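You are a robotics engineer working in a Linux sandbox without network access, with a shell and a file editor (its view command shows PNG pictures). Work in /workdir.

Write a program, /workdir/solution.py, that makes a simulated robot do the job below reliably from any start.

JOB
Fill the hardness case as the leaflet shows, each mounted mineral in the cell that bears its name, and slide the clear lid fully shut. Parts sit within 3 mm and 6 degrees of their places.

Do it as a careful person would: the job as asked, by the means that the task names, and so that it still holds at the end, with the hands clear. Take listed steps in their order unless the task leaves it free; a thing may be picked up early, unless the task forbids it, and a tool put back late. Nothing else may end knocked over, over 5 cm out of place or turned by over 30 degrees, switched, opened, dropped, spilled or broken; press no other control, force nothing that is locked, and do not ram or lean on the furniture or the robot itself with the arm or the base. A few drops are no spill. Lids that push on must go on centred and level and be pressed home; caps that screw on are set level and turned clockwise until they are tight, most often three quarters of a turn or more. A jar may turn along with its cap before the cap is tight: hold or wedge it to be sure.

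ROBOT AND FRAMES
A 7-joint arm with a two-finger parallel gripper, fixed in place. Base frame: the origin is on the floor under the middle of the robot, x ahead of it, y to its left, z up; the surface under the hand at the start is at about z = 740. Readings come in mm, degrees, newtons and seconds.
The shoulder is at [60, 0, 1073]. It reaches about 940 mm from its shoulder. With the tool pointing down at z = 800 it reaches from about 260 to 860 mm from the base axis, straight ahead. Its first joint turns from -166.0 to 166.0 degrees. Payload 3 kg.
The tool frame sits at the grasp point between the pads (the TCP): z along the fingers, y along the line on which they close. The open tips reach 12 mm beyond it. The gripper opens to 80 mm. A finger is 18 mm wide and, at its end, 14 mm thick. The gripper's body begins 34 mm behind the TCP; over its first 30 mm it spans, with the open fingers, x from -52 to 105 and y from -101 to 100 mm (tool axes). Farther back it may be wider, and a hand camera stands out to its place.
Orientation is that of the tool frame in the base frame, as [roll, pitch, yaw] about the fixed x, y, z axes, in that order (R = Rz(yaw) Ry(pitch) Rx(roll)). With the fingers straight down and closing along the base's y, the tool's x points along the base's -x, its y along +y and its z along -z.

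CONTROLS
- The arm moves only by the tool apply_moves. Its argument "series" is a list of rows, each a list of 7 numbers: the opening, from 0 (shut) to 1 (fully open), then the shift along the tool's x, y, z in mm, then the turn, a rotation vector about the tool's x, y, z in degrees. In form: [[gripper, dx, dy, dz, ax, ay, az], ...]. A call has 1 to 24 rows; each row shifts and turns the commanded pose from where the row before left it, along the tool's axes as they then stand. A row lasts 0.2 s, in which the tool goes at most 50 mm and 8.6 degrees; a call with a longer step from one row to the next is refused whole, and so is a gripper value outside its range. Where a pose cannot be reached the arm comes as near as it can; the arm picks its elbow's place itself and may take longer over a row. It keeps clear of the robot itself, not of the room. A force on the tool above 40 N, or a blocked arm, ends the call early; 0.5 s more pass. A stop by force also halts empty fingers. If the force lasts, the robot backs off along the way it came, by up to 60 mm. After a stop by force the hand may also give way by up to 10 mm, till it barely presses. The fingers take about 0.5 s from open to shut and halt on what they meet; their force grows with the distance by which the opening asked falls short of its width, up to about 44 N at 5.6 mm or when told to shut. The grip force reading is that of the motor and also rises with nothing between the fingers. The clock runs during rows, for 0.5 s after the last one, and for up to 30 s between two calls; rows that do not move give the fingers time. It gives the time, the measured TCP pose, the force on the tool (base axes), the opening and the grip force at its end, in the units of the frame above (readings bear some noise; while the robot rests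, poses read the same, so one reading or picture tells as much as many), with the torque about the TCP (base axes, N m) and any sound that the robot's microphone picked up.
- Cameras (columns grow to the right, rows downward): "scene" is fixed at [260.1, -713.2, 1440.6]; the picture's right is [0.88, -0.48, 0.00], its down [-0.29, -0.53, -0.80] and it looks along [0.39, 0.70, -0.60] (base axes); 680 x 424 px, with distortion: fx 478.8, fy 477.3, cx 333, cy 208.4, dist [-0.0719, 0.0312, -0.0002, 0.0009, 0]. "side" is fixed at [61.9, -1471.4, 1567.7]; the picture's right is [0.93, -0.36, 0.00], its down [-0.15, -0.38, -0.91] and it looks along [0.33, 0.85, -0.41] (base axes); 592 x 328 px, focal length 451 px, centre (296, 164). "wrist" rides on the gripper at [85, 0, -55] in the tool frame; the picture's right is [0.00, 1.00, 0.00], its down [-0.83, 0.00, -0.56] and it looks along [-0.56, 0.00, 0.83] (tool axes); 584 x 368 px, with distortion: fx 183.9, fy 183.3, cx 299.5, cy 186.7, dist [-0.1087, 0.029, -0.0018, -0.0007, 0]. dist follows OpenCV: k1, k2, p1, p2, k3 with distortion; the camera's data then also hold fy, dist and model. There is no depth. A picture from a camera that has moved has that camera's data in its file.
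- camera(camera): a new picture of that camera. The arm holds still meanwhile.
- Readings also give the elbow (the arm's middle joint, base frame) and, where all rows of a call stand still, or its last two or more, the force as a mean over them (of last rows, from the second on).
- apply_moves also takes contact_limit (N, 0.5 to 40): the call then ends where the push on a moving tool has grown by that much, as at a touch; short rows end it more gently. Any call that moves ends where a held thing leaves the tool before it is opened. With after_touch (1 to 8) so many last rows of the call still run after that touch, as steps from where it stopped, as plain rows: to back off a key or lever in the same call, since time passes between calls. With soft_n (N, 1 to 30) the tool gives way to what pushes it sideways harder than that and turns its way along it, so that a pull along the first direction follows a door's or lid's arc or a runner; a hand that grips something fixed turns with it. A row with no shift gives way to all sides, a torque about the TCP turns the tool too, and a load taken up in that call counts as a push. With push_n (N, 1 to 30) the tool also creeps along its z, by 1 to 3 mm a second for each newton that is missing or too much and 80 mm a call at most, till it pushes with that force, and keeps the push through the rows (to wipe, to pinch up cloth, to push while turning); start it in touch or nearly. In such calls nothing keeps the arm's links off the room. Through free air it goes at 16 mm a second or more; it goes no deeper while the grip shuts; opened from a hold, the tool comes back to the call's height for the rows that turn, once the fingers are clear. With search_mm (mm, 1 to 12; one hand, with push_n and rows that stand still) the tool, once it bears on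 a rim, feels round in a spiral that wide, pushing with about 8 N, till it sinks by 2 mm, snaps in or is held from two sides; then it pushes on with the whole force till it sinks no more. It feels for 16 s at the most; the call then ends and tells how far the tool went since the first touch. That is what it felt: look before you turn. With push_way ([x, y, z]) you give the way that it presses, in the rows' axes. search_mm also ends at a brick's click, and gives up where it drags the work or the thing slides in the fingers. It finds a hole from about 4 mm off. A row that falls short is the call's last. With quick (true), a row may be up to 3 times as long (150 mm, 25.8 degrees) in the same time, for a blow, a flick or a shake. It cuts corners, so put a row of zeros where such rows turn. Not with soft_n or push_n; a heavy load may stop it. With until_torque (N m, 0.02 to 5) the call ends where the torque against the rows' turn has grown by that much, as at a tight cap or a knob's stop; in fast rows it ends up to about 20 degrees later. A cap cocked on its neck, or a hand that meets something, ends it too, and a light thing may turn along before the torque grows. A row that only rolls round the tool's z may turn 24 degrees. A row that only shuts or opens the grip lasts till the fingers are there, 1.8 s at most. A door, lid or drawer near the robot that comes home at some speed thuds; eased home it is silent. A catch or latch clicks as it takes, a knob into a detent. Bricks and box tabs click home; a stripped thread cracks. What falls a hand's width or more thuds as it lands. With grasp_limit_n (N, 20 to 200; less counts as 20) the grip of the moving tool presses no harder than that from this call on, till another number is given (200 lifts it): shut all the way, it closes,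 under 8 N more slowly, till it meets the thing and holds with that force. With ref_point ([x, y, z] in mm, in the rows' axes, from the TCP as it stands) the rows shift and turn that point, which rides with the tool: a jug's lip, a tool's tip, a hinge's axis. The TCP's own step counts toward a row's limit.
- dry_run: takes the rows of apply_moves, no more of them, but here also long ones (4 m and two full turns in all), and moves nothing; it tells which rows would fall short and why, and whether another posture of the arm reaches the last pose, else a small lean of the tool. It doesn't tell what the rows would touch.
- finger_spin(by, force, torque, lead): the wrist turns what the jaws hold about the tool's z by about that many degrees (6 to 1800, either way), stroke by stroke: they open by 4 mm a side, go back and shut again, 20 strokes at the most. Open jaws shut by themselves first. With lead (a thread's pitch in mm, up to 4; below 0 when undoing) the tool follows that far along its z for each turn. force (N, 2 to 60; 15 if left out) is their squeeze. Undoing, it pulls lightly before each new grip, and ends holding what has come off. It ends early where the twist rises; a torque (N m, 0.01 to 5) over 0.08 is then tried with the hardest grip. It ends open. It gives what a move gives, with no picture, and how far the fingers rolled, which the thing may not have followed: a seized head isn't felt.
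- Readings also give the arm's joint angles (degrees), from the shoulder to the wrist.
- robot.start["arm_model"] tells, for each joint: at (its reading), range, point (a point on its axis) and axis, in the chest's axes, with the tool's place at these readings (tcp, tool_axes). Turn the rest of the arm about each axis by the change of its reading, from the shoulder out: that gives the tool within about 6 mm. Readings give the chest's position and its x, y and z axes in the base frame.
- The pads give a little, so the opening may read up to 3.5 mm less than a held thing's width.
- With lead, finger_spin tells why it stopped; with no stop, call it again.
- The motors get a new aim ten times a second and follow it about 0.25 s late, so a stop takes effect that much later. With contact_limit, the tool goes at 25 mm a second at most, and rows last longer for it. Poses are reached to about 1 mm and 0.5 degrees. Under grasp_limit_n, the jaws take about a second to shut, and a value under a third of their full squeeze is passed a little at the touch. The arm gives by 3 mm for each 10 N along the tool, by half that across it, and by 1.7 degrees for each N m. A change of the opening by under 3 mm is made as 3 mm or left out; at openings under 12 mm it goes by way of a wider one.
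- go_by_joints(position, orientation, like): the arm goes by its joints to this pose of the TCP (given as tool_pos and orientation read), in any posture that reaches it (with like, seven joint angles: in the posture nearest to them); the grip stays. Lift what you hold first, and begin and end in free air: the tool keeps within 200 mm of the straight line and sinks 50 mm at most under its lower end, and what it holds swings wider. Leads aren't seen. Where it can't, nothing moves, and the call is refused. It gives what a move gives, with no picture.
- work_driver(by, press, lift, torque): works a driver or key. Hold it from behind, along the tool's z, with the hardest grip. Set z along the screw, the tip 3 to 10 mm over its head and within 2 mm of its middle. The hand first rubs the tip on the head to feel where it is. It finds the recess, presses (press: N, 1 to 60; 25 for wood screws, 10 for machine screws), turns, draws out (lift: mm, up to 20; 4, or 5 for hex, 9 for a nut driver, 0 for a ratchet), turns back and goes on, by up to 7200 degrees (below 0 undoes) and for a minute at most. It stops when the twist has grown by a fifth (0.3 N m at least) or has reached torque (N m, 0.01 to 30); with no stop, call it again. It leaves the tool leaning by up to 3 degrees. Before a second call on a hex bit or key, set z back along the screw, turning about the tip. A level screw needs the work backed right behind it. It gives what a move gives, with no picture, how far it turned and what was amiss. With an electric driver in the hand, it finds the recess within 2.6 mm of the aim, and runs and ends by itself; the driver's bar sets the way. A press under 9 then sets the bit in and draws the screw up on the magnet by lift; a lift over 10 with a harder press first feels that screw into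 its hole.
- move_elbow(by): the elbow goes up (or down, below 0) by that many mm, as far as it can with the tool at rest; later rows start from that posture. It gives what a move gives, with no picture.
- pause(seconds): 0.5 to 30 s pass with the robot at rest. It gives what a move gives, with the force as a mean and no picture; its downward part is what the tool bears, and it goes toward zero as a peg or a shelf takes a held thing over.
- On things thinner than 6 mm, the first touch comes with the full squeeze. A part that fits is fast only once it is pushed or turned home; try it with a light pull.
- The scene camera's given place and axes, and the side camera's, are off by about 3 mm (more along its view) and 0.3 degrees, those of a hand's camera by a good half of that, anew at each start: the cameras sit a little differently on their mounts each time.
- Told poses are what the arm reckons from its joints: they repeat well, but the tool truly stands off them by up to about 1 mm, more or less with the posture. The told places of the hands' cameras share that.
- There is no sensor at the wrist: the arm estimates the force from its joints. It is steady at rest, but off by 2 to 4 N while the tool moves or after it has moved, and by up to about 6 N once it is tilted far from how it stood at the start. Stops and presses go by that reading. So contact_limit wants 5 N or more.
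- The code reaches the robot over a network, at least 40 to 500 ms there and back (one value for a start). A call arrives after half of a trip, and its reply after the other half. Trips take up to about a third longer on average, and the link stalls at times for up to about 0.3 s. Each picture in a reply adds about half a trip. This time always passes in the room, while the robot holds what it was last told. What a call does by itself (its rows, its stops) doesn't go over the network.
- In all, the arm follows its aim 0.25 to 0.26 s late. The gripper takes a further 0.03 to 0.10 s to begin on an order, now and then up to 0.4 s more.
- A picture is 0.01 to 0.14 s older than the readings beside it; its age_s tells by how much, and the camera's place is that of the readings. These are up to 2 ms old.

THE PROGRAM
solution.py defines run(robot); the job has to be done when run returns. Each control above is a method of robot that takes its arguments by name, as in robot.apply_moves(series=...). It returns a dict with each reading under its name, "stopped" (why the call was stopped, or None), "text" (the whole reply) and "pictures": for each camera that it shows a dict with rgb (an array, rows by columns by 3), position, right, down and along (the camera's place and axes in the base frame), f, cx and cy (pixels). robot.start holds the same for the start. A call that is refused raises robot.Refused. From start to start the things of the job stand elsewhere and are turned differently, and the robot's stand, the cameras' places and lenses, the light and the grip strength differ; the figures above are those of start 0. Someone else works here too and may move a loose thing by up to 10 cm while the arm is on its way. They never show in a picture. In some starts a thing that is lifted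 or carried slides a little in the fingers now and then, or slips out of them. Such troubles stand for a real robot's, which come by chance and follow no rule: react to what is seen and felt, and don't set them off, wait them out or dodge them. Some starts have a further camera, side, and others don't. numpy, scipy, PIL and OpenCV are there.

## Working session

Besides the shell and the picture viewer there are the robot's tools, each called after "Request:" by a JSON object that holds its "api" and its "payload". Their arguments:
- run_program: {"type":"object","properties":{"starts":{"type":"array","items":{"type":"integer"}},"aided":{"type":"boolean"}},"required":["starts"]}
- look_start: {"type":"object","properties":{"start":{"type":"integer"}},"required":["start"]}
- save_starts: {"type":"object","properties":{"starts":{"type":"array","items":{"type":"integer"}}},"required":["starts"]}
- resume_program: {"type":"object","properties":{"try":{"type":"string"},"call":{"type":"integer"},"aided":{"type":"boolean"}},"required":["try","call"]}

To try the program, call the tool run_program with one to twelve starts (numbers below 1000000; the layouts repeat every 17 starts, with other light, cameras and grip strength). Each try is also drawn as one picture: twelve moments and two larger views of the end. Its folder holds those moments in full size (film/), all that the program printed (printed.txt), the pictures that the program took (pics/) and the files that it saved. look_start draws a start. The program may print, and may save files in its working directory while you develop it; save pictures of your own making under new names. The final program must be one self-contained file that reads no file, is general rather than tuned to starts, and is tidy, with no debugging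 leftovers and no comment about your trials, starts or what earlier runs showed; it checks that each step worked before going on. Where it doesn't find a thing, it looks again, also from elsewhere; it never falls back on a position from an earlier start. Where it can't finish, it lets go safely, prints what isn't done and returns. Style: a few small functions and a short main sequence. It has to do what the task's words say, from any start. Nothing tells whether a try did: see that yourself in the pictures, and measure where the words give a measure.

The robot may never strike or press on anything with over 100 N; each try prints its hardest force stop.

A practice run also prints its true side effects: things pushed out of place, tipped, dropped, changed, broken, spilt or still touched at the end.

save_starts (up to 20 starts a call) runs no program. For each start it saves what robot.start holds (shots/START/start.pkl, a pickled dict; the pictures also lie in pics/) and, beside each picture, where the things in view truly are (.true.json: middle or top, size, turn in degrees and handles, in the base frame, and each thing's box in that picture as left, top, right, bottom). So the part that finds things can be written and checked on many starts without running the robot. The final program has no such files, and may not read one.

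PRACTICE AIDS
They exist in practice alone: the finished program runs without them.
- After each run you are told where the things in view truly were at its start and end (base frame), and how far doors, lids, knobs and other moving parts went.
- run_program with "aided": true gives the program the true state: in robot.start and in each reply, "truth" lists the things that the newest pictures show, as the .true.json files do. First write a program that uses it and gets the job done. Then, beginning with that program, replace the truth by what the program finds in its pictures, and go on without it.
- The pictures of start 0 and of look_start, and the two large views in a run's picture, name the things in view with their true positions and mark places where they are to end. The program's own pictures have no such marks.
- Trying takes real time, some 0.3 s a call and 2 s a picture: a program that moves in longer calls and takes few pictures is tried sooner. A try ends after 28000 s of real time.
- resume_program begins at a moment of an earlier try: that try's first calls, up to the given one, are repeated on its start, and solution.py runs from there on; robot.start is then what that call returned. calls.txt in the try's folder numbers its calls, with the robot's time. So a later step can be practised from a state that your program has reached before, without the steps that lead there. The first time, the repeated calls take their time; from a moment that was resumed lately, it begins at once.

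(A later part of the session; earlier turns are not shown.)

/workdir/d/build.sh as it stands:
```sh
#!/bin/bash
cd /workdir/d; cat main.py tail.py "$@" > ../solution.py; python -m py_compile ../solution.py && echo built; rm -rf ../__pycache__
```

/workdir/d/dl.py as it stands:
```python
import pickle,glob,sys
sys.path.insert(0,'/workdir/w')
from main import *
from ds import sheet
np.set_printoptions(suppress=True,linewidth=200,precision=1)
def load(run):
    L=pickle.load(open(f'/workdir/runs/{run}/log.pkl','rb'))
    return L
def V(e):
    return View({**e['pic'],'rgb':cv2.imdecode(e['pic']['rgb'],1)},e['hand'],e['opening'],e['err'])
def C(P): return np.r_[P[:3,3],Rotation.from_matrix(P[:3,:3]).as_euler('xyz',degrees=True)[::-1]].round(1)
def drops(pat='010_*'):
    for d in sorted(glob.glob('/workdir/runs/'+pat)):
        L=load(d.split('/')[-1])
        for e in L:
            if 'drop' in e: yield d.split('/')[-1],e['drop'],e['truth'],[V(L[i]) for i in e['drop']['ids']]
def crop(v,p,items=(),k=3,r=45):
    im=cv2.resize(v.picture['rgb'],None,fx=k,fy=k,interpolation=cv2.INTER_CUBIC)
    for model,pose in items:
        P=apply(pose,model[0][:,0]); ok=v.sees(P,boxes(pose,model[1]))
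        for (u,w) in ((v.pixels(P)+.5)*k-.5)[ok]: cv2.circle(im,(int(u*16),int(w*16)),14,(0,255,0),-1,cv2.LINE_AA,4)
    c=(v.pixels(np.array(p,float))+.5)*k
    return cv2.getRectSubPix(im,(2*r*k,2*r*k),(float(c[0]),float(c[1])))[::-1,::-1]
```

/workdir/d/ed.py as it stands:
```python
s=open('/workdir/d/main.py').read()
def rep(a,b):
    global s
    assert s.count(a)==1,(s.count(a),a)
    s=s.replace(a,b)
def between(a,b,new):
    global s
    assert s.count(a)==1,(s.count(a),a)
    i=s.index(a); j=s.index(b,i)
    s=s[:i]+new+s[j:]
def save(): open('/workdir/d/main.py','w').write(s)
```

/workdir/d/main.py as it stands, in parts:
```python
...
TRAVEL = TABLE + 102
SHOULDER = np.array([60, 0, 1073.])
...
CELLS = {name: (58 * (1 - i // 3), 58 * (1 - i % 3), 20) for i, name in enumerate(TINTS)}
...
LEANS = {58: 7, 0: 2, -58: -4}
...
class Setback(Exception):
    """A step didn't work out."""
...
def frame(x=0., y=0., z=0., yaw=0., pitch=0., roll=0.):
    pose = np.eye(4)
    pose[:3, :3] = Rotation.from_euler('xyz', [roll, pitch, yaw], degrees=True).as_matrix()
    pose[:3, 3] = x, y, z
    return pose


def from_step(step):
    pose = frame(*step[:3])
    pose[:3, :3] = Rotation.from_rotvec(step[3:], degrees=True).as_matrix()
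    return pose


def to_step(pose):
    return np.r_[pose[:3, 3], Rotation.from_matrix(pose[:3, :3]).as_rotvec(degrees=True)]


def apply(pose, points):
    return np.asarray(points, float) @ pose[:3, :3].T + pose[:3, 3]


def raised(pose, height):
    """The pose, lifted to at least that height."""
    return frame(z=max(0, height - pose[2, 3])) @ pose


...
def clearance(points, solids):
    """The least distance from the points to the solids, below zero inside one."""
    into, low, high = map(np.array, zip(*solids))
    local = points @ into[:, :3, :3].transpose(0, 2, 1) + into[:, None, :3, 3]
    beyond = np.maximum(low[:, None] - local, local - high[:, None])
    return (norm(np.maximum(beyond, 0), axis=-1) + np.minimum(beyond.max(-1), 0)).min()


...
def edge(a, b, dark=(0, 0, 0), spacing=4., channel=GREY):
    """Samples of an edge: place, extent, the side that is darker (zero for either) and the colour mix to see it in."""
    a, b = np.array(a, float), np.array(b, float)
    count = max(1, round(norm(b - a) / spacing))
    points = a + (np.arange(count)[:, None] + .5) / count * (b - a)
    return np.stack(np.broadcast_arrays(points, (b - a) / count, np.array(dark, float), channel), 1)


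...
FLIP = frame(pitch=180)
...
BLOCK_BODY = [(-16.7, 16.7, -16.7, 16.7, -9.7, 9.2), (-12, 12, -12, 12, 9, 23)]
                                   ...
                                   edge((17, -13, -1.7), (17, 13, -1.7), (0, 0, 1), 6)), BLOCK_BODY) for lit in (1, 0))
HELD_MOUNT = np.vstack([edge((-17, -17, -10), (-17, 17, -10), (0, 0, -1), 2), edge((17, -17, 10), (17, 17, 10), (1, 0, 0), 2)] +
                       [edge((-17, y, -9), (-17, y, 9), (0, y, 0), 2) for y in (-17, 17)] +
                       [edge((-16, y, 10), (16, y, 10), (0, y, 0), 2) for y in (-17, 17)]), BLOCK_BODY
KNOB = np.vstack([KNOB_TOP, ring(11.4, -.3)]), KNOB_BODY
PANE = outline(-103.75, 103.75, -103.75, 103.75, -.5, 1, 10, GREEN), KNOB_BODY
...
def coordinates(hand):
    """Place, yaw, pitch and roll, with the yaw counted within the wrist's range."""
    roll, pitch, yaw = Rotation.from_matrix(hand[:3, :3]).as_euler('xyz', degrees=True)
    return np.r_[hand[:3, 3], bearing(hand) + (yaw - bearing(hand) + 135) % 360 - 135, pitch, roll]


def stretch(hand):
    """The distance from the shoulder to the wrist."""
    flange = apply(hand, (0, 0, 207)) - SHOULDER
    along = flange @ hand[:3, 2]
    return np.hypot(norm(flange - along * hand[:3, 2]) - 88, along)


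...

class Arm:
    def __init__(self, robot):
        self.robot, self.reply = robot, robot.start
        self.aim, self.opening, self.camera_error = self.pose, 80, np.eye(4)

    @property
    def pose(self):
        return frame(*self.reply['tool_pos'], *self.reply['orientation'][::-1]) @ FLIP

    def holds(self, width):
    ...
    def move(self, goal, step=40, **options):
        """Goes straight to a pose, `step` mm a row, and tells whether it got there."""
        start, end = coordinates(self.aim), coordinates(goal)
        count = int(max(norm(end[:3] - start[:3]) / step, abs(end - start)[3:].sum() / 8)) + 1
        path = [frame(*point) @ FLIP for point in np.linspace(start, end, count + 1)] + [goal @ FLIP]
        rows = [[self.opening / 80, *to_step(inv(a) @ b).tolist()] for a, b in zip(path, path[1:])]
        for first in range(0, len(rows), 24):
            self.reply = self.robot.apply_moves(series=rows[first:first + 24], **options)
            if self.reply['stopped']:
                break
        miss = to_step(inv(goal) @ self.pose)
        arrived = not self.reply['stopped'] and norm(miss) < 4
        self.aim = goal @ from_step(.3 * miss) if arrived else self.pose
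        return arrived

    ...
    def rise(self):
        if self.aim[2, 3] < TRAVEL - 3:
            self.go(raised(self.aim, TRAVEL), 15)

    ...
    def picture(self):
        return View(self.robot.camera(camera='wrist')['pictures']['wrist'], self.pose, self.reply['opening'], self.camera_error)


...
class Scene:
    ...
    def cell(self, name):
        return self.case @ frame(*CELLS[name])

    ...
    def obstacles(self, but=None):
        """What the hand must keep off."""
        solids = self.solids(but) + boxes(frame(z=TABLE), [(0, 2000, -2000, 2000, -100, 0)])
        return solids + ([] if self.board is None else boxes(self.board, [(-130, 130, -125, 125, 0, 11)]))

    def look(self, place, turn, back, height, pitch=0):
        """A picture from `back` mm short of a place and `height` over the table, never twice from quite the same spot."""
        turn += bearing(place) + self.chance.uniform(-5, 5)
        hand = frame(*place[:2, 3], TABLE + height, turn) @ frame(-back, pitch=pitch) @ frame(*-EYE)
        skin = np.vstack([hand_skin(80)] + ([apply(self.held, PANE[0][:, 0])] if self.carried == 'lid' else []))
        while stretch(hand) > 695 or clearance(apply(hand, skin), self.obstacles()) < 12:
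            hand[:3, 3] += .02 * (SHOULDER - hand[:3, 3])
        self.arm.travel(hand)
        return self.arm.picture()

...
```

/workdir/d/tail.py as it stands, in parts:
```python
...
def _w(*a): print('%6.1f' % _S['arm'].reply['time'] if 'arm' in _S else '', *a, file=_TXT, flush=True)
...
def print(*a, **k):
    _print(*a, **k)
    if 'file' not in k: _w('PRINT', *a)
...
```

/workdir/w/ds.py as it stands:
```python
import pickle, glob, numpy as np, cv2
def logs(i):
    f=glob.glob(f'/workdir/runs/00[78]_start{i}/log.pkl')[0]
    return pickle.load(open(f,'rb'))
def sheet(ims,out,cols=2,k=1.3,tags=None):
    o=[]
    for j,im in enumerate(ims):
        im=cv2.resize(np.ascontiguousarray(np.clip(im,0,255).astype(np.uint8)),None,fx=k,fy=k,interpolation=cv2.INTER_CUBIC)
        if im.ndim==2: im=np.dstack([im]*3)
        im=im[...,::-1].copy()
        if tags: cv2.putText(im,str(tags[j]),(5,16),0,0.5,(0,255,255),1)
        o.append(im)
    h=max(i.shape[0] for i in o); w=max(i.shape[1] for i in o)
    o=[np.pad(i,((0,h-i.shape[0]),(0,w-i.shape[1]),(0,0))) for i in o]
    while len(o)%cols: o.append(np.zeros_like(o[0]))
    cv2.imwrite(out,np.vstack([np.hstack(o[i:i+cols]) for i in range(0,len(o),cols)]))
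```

```bash
cd /workdir/d && python - <<'E'
from ed import *
rep('''class Arm:
''','''def drawn_in(hand, limit):
    """The pose, moved toward the shoulder as far as needed to keep the arm's stretch within a limit."""
    while (excess := stretch(hand) - limit) > .1:
        way = SHOULDER - hand[:3, 3]
        hand = frame(*way * excess / norm(way)) @ hand
    return hand


def steps_between(start, goal, longest):
    """Steps of the tool from one hand pose to another: straight, but bent inward where the arm would be stretched."""
    limit = max(695, stretch(start), stretch(goal))
    for count in itertools.count(1):
        path = [drawn_in(frame(*point), limit) @ FLIP for point in np.linspace(coordinates(start), coordinates(goal), count + 1)]
        steps = np.array([to_step(inv(a) @ b) for a, b in zip(path, path[1:])])
        if norm(steps[:, :3], axis=1).max() < longest and norm(steps[:, 3:], axis=1).max() < 8:
            return steps.tolist() + [[0] * 6]


class Arm:
''')
between("        start, end = coordinates(self.aim), coordinates(goal)\n","        for first in range(0, len(rows), 24):","""        rows = [[self.opening / 80, *row] for row in steps_between(self.aim, goal, step)]
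""")
rep('"""Goes straight to a pose, `step` mm a row, and tells whether it got there."""','"""Goes to a pose, `step` mm a row at most, and tells whether it got there."""')
rep("""        while stretch(hand) > 695 or clearance(apply(hand, skin), self.obstacles()) < 12:
""","""        while stretch(raised(hand, TRAVEL)) > 695 or clearance(apply(hand, skin), self.obstacles()) < 12:
""")
between("HELD_MOUNT = np.vstack(","KNOB = np.vstack(","""HELD_MOUNT = np.vstack([edge((-16.4, -17, -10), (-16.4, 17, -10), (0, 0, -1), 2), edge((17.6, -17, 10), (17.6, 17, 10), (1, 0, 0), 2)] +
                       [edge((-16.4, y, -9), (-16.4, y, 9), (0, y, 0), 2) for y in (-17, 17)] +
                       [edge((-16, y, 10), (16, y, 10), (0, y, 0), 2) for y in (-17, 17)]), BLOCK_BODY
""")
save()
E
python - <<'E'
import sys; sys.path.insert(0,'/workdir/d')
from main import *
import time
a=frame(800,470,850,178,12); a=drawn_in(a,683); b=frame(767.7,429.5,842,30.3,-18)
t=time.time(); s=np.array(steps_between(a,b,45)); print(len(s),time.time()-t); 
P=a@FLIP
for r in s: P=P@from_step(r); print(round(stretch(P@FLIP)),end=' ')
print(to_step(inv(b)@P@FLIP).round(2))
t=time.time(); s=steps_between(frame(600,0,800),frame(600,90,800),2); print(len(s),time.time()-t)
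E
cat > inject.py <<'E'

_rng = np.random.default_rng(); _done = set(); _place = place
def place(scene):
    arm, name = scene.arm, scene.carried
    if name not in _done and _rng.random() < .75:
        _done.add(name)
        a, b = coordinates(arm.aim), coordinates(raised(scene.cell(name) @ frame(roll=LEANS[CELLS[name][1]]) @ inv(scene.held), TRAVEL))
        d = norm(a[:2] - b[:2]); back = _rng.uniform(0, min(d, 260 - 58 - CELLS[name][1]))
        f = 1 - back / max(d, 1)
        arm.rise()
        rows = [[0, *r] for r in steps_between(arm.aim, frame(*(a + f * (b - a))), 25)][:-1]
        if len(rows) < 22:
            rows += [[.6, *(np.array(rows[-1][1:]) * .7).tolist()], [.6, 0, 0, 0, 0, 0, 0], [.6, 0, 0, 0, 0, 0, 0]]
            arm.reply = arm.robot.apply_moves(series=rows); arm.aim = arm.pose; arm.opening = 48
            arm.picture()
            t = _T['mounted ' + name]
            _w('INJECT', name, apply(inv(scene.case), t['centre']), t['tilt'])
            raise Setback('injected')
    _place(scene)
E
./build.sh inject.py
```

```text
20 0.025893211364746094
691 695 695 695 695 695 695 695 695 695 695 695 695 695 695 695 691 686 683 683 [ 0. -0. -0.  0. -0.  0.]
47 0.0851438045501709
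built
```

Request:
{"api": "run_program", "payload": {"starts": [18,27,28,29,30,31], "aided": true}}

```text
start 18: the program ran to its end; ended at 2872 s after 1352 calls; force stops 0; side effects: none; picture: runs/015_start18/film.png
truly, at the start (base frame, mm): hardness case middle [562.0, 19.0, 771.0], turned -95.0 degrees; mounted talc middle [772.0, 431.0, 759.0], turned 119.0 degrees; mounted gypsum middle [541.0, 427.0, 757.0], turned 83.0 degrees; mounted calcite middle [574.0, 281.0, 765.0], turned -145.0 degrees; mounted fluorite middle [708.0, 204.0, 766.0], turned -81.0 degrees; mounted apatite middle [724.0, 369.0, 767.0], turned -105.0 degrees; mounted orthoclase middle [598.0, 195.0, 766.0], turned 85.0 degrees; mounted quartz middle [732.0, 295.0, 766.0], turned -79.0 degrees; mounted topaz middle [534.0, 368.0, 768.0], turned -67.0 degrees; mounted corundum middle [656.0, 224.0, 766.0], turned -92.0 degrees; sliding lid middle [502.0, -333.0, 769.0], turned 14.0 degrees; lid board middle [594.0, -297.0, 748.0], turned -87.0 degrees
truly, at the end (base frame, mm): hardness case middle [562.0, 19.0, 771.0], turned -95.0 degrees; mounted talc middle [626.0, 71.0, 769.0], turned 85.0 degrees; mounted gypsum middle [621.0, 13.0, 767.0], turned -95.0 degrees; mounted calcite middle [615.0, -44.0, 766.0], turned 85.0 degrees; mounted fluorite middle [567.0, 76.0, 767.0], turned 85.0 degrees; mounted apatite middle [603.0, 98.0, 778.0], turned 176.0 degrees; mounted orthoclase middle [558.0, -38.0, 767.0], turned -5.0 degrees; mounted quartz middle [732.0, 295.0, 766.0], turned -79.0 degrees; mounted topaz middle [534.0, 368.0, 768.0], turned -67.0 degrees; mounted corundum middle [656.0, 224.0, 766.0], turned -93.0 degrees; sliding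 lid middle [502.0, -333.0, 769.0], turned 14.0 degrees; mineral board middle [630.0, 280.0, 746.0], turned -90.0 degrees; lid board middle [594.0, -297.0, 748.0], turned -87.0 degrees; hardness case leaflet middle [909.0, 148.0, 873.0], turned -86.0 degrees
Trying again: injected
Trying again: stopped in row 7: the held thing left the tool; the commanded pose is now the measured one
Trying again: stopped in row 4: the held thing left the tool; the commanded pose is now the measured one
Trying again: stopped in row 5: the held thing left the tool; the commanded pose is now the measured one
Trying again: injected
Trying again: injected
Trying again: injected
Trying again: injected
Trying again: the fingers have no room at the apatite
Trying again: the fingers have no room at the apatite
Trying again: the fingers have no room at the apatite
Trying again: the fingers have no room at the apatite
Trying again: the fingers have no room at the apatite
Trying again: the fingers have no room at the apatite
Trying again: the fingers have no room at the apatite
Trying again: the fingers have no room at the apatite
Trying again: the fingers have no room at the apatite
Not done: the apatite could not be seated. Minerals not in their cells: apatite, quartz, topaz, corundum. The lid is not shut.

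start 27: the program ran to its end; ended at 1136 s after 607 calls; force stops 0; side effects: none; picture: runs/015_start27/film.png
truly, at the start (base frame, mm): hardness case middle [673.0, -87.0, 771.0], turned -88.0 degrees; mounted talc middle [778.0, 202.0, 768.0], turned 116.0 degrees; mounted gypsum middle [744.0, 339.0, 757.0], turned -97.0 degrees; mounted calcite middle [575.0, 167.0, 765.0], turned -90.0 degrees; mounted fluorite middle [778.0, 96.0, 766.0], turned 11.0 degrees; mounted apatite middle [714.0, 270.0, 767.0], turned 71.0 degrees; mounted orthoclase middle [600.0, 103.0, 766.0], turned -85.0 degrees; mounted quartz middle [542.0, 338.0, 757.0], turned -73.0 degrees; mounted topaz middle [646.0, 260.0, 768.0], turned -108.0 degrees; mounted corundum middle [658.0, 173.0, 766.0], turned -21.0 degrees; sliding lid middle [670.0, -428.0, 769.0], turned 28.0 degrees
truly, at the end (base frame, mm): hardness case middle [673.0, -88.0, 771.0], turned -88.0 degrees; mounted talc middle [731.0, -28.0, 770.0], turned 2.0 degrees; mounted gypsum middle [731.0, -87.0, 767.0], turned 92.0 degrees; mounted calcite middle [733.0, -144.0, 766.0], turned -178.0 degrees; mounted fluorite middle [670.0, -30.0, 768.0], turned -88.0 degrees; mounted apatite middle [701.0, -33.0, 785.0], turned 70.0 degrees; mounted orthoclase middle [675.0, -146.0, 767.0], turned -178.0 degrees; mounted quartz middle [542.0, 338.0, 757.0], turned -73.0 degrees; mounted topaz middle [646.0, 260.0, 768.0], turned -108.0 degrees; mounted corundum middle [658.0, 173.0, 766.0], turned -21.0 degrees; sliding lid middle [670.0, -428.0, 769.0], turned 28.0 degrees; hardness case leaflet middle [960.0, -86.0, 873.0], turned -95.0 degrees; mineral board middle [679.0, 177.0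, 746.0], turned -91.0 degrees; lid board middle [690.0, -390.0, 748.0], turned -93.0 degrees
Trying again: the talc is not where it was
Trying again: injected
Trying again: the fingers met something on the way to the gypsum
Trying again: injected
Trying again: injected
Trying again: the fingers met something on the way to the apatite
Trying again: the fingers met something on the way to the apatite
Trying again: the fingers missed the apatite
Trying again: the fingers met something on the way to the apatite
Trying again: the fingers have no room at the apatite
Trying again: the fingers met something on the way to the apatite
Trying again: the fingers met something on the way to the apatite
Trying again: the fingers have no room at the apatite
Trying again: the fingers have no room at the apatite
Not done: the apatite could not be seated. Minerals not in their cells: apatite, quartz, topaz, corundum. The lid is not shut.

start 28: the program ran to its end; ended at 3397 s after 1425 calls; force stops 0; side effects: none; picture: runs/015_start28/film.png
truly, at the start (base frame, mm): hardness case middle [646.0, -135.0, 771.0], turned -92.0 degrees; mounted talc middle [630.0, 54.0, 768.0], turned -86.0 degrees; mounted gypsum middle [566.0, 115.0, 766.0], turned 62.0 degrees; mounted calcite middle [755.0, 284.0, 756.0], turned 7.0 degrees; mounted fluorite middle [617.0, 210.0, 766.0], turned -94.0 degrees; mounted apatite middle [682.0, 209.0, 767.0], turned 72.0 degrees; mounted orthoclase middle [552.0, 54.0, 766.0], turned -84.0 degrees; mounted quartz middle [717.0, 66.0, 766.0], turned 95.0 degrees; mounted topaz middle [680.0, 277.0, 759.0], turned -170.0 degrees; mounted corundum middle [548.0, 199.0, 766.0], turned -51.0 degrees; sliding lid middle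 [595.0, -438.0, 769.0], turned 158.0 degrees; mineral board middle [630.0, 130.0, 746.0], turned -90.0 degrees
truly, at the end (base frame, mm): hardness case middle [646.0, -135.0, 771.0], turned -92.0 degrees; mounted talc middle [705.0, -79.0, 769.0], turned -92.0 degrees; mounted gypsum middle [630.0, 91.0, 766.0], turned 63.0 degrees; mounted calcite middle [728.0, -57.0, 785.0], turned -134.0 degrees; mounted fluorite middle [617.0, 210.0, 766.0], turned -94.0 degrees; mounted apatite middle [682.0, 209.0, 767.0], turned 72.0 degrees; mounted orthoclase middle [552.0, 54.0, 766.0], turned -84.0 degrees; mounted quartz middle [717.0, 66.0, 766.0], turned 95.0 degrees; mounted topaz middle [680.0, 277.0, 759.0], turned -170.0 degrees; mounted corundum middle [548.0, 199.0, 766.0], turned -51.0 degrees; sliding lid middle [595.0, -438.0, 769.0], turned 158.0 degrees; hardness case leaflet middle [914.0, -138.0, 873.0], turned -89.0 degrees; lid board middle [623.0, -400.0, 748.0], turned -95.0 degrees; mineral board middle [630.0, 130.0, 746.0], turned -90.0 degrees
Trying again: injected
Trying again: stopped in row 5: the held thing left the tool; the commanded pose is now the measured one
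Trying again: injected
Trying again: the fingers have no room at the calcite
Trying again: the fingers have no room at the calcite
Trying again: the fingers have no room at the calcite
Trying again: the fingers have no room at the calcite
Trying again: the fingers have no room at the calcite
Trying again: the fingers have no room at the calcite
Trying again: the fingers have no room at the calcite
Trying again: the fingers have no room at the calcite
Trying again: the fingers have no room at the calcite
Not done: the calcite could not be seated. Minerals not in their cells: gypsum, calcite, fluorite, apatite, orthoclase, quartz, topaz, corundum. The lid is not shut.

start 29: the program ran to its end; ended at 1264 s after 679 calls; force stops 0; side effects: none; picture: runs/015_start29/film.png
truly, at the start (base frame, mm): hardness case middle [655.0, -38.0, 771.0], turned -95.0 degrees; mounted talc middle [692.0, 156.0, 768.0], turned -1.0 degrees; mounted gypsum middle [556.0, 144.0, 766.0], turned 101.0 degrees; mounted calcite middle [539.0, 377.0, 756.0], turned 178.0 degrees; mounted fluorite middle [530.0, 222.0, 766.0], turned 22.0 degrees; mounted apatite middle [671.0, 319.0, 767.0], turned -97.0 degrees; mounted orthoclase middle [615.0, 218.0, 766.0], turned 43.0 degrees; mounted quartz middle [731.0, 210.0, 766.0], turned -137.0 degrees; mounted topaz middle [538.0, 309.0, 768.0], turned -134.0 degrees; mounted corundum middle [639.0, 388.0, 757.0], turned 71.0 degrees; sliding lid middle [579.0, -409.0, 769.0], turned -43.0 degrees; mineral board middle [630.0, 230.0, 746.0], turned -90.0 degrees
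truly, at the end (base frame, mm): hardness case middle [655.0, -38.0, 771.0], turned -95.0 degrees; mounted talc middle [718.0, 14.0, 769.0], turned 175.0 degrees; mounted gypsum middle [713.0, -44.0, 767.0], turned -5.0 degrees; mounted calcite middle [709.0, -100.0, 766.0], turned -5.0 degrees; mounted fluorite middle [661.0, 19.0, 767.0], turned -95.0 degrees; mounted apatite middle [655.0, -39.0, 768.0], turned 176.0 degrees; mounted orthoclase middle [651.0, -96.0, 767.0], turned -5.0 degrees; mounted quartz middle [603.0, 24.0, 767.0], turned 175.0 degrees; mounted topaz middle [598.0, -34.0, 769.0], turned 85.0 degrees; mounted corundum middle [593.0, -91.0, 768.0], turned -95.0 degrees; sliding lid middle [654.0, -42.0, 805.0], turned -95.0 degrees; hardness case leaflet middle [904.0, -96.0, 873.0], turned -92.0 degrees; mineral board middle [630.0, 230.0, 746.0], turned -90.0 degrees; lid board middle [628.0, -324.0, 748.0], turned -83.0 degrees
Trying again: injected
Trying again: injected
Trying again: injected
Trying again: injected
Done: all nine minerals sit in their cells and the lid is shut.

start 30: the program ran to its end; ended at 4846 s after 2071 calls; force stops 0; side effects: none; picture: runs/015_start30/film.png
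truly, at the start (base frame, mm): hardness case middle [700.0, -37.0, 771.0], turned -83.0 degrees; mounted talc middle [764.0, 385.0, 759.0], turned 89.0 degrees; mounted gypsum middle [619.0, 302.0, 766.0], turned 179.0 degrees; mounted calcite middle [623.0, 243.0, 765.0], turned 99.0 degrees; mounted fluorite middle [541.0, 387.0, 757.0], turned -172.0 degrees; mounted apatite middle [682.0, 292.0, 767.0], turned 53.0 degrees; mounted orthoclase middle [763.0, 157.0, 766.0], turned 26.0 degrees; mounted quartz middle [678.0, 388.0, 757.0], turned 157.0 degrees; mounted topaz middle [682.0, 164.0, 768.0], turned -44.0 degrees; mounted corundum middle [585.0, 146.0, 766.0], turned -10.0 degrees; sliding lid middle [631.0, -382.0, 769.0], turned 30.0 degrees
truly, at the end (base frame, mm): hardness case middle [700.0, -37.0, 771.0], turned -83.0 degrees; mounted talc middle [752.0, 26.0, 769.0], turned 7.0 degrees; mounted gypsum middle [758.0, -31.0, 767.0], turned 97.0 degrees; mounted calcite middle [764.0, -88.0, 766.0], turned 6.0 degrees; mounted fluorite middle [693.0, 20.0, 767.0], turned 96.0 degrees; mounted apatite middle [700.0, -38.0, 768.0], turned 7.0 degrees; mounted orthoclase middle [707.0, -95.0, 767.0], turned -82.0 degrees; mounted quartz middle [636.0, 13.0, 767.0], turned -83.0 degrees; mounted topaz middle [679.0, 162.0, 768.0], turned -46.0 degrees; mounted corundum middle [614.0, 30.0, 790.0], turned -43.0 degrees; sliding lid middle [631.0, -382.0, 769.0], turned 30.0 degrees; hardness case leaflet middle [962.0, 26.0, 873.0], turned -96.0 degrees; mineral board middle [680.0, 230.0, 746.0], turned -90.0 degrees; lid board middle [675.0, -312.0, 748.0], turned -86.0 degrees
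Trying again: injected
Trying again: injected
Trying again: the fingers met something on the way to the orthoclase
Trying again: stopped in row 5: the held thing left the tool; the commanded pose is now the measured one
Trying again: injected
Trying again: injected
Trying again: stopped in row 6: the held thing left the tool; the commanded pose is now the measured one
Trying again: injected
Trying again: the fingers have no room at the corundum
Trying again: the corundum is not where it was
Trying again: the fingers have no room at the corundum
Trying again: the fingers have no room at the corundum
Trying again: the fingers have no room at the corundum
Trying again: the fingers have no room at the corundum
Trying again: the fingers have no room at the corundum
Trying again: the fingers have no room at the corundum
Trying again: the fingers have no room at the corundum
Not done: the corundum could not be seated. Minerals not in their cells: topaz, corundum. The lid is not shut.

start 31: the program ran to its end; ended at 1453 s after 879 calls; force stops 0; side effects: none; picture: runs/015_start31/film.png
truly, at the start (base frame, mm): hardness case middle [694.0, -78.0, 771.0], turned -86.0 degrees; mounted talc middle [661.0, 102.0, 768.0], turned 123.0 degrees; mounted gypsum middle [710.0, 336.0, 757.0], turned 7.0 degrees; mounted calcite middle [622.0, 251.0, 765.0], turned 53.0 degrees; mounted fluorite middle [732.0, 95.0, 766.0], turned 73.0 degrees; mounted apatite middle [569.0, 329.0, 758.0], turned 105.0 degrees; mounted orthoclase middle [598.0, 171.0, 766.0], turned 135.0 degrees; mounted quartz middle [733.0, 189.0, 766.0], turned -154.0 degrees; mounted topaz middle [816.0, 332.0, 759.0], turned 109.0 degrees; mounted corundum middle [647.0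, 338.0, 757.0], turned -37.0 degrees; sliding lid middle [638.0, -462.0, 768.0], turned -97.0 degrees; mineral board middle [680.0, 180.0, 746.0], turned -90.0 degrees
truly, at the end (base frame, mm): hardness case middle [695.0, -77.0, 771.0], turned -86.0 degrees; mounted talc middle [749.0, -15.0, 769.0], turned 4.0 degrees; mounted gypsum middle [753.0, -74.0, 767.0], turned 94.0 degrees; mounted calcite middle [757.0, -132.0, 766.0], turned 4.0 degrees; mounted fluorite middle [692.0, -20.0, 767.0], turned -86.0 degrees; mounted apatite middle [695.0, -78.0, 768.0], turned 3.0 degrees; mounted orthoclase middle [699.0, -135.0, 767.0], turned 4.0 degrees; mounted quartz middle [633.0, -24.0, 767.0], turned -177.0 degrees; mounted topaz middle [637.0, -80.0, 769.0], turned 4.0 degrees; mounted corundum middle [641.0, -138.0, 768.0], turned 94.0 degrees; sliding lid middle [696.0, -81.0, 805.0], turned -86.0 degrees; hardness case leaflet middle [953.0, -145.0, 873.0], turned -88.0 degrees; mineral board middle [680.0, 180.0, 746.0], turned -90.0 degrees; lid board middle [662.0, -376.0, 748.0], turned -90.0 degrees
Trying again: injected
Trying again: injected
Trying again: the gypsum does not go into its cell
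Trying again: the gypsum does not go into its cell
Trying again: injected
Trying again: injected
Trying again: injected
Trying again: injected
Trying again: injected
Done: all nine minerals sit in their cells and the lid is shut.
```

```bash
cd /workdir/d; grep -h "INJECT" ../runs/015_start*/dev.txt; export OMP_NUM_THREADS=1; python - <<'E'
from dl import *
rows=[]
for run,n in (('015_start18','apatite'),('015_start27','apatite'),('015_start28','calcite'),('015_start30','corundum')):
    L=load(run)
    idx=[i for i,e in enumerate(L) if 'survey' in e['stack'] or 'look_round' in e['stack']]
    t=L[-1]['truth']['mounted '+n]; print(run,t['centre'],t['tilt'],t['foot_top_z'],len(L))
    near=[i for i in idx if norm(L[i]['hand'][:2,3]-t['centre'][:2])<45][-4:]
    rows.append(np.hstack([crop(V(L[i]),t['centre'],[],2,70) for i in near]))
cv2.imwrite('/workdir/pics/f1.png',np.vstack(rows)[...,::-1])
E
```

```text
  99.1 INJECT talc [ 57.7 105.5  82.2] 0
 503.4 INJECT calcite [-117.7  130.2   16.4] 0
 570.3 INJECT gypsum [ -6.2 129.3  26.3] 136
 776.7 INJECT fluorite [ 69.6 126.2  23.5] 38
1518.3 INJECT apatite [33.1 81.8 38.5] 70
 159.3 INJECT gypsum [ 60.6 126.   25.7] 44
 385.3 INJECT fluorite [ 86.3 159.2  27.6] 5
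 520.3 INJECT apatite [29.1 53.9 44.7] 54
  63.0 INJECT talc [54.2 57.  28.3] 119
 284.1 INJECT calcite [79.8 80.5 45.2] 73
  61.4 INJECT talc [ 25.4 134.5  22.7] 66
 576.9 INJECT calcite [-20.1 126.2  16.5] 90
 977.0 INJECT corundum [-58.1 -67.6  28.8] 81
1121.1 INJECT topaz [-94.2 184.4  27.7] 0
  98.5 INJECT calcite [-49.7  33.3  32.9] 90
 308.9 INJECT orthoclase [ -9.9 -75.6  32.9] 90
 675.1 INJECT apatite [ 90.7 243.2  25.8] 90
 821.4 INJECT quartz [-52.6 -53.6  25.9] 160
1077.5 INJECT corundum [-77.8  77.4  50.1] 63
  59.0 INJECT talc [  4.7 135.9  31. ] 0
 173.8 INJECT gypsum [53.2 -1.5 25.2] 162
 606.9 INJECT fluorite [ 4.  76.7 32.9] 0
 722.3 INJECT orthoclase [-41.5  71.5  33.1] 0
 825.2 INJECT quartz [-58.5  59.6  30.1] 12
 905.0 INJECT corundum [-79.1 -20.2  33.1] 90
1293.8 INJECT topaz [-56.1  16.6  35.1] 0
015_start18 [603.0, 98.0, 778.0] 70 [756.0, 800.0] 530
015_start27 [701.0, -33.0, 785.0] 64 [756.0, 814.0] 214
015_start28 [728.0, -57.0, 785.0] 73 [760.0, 810.0] 617
015_start30 [614.0, 30.0, 790.0] 63 [760.0, 819.0] 848
```

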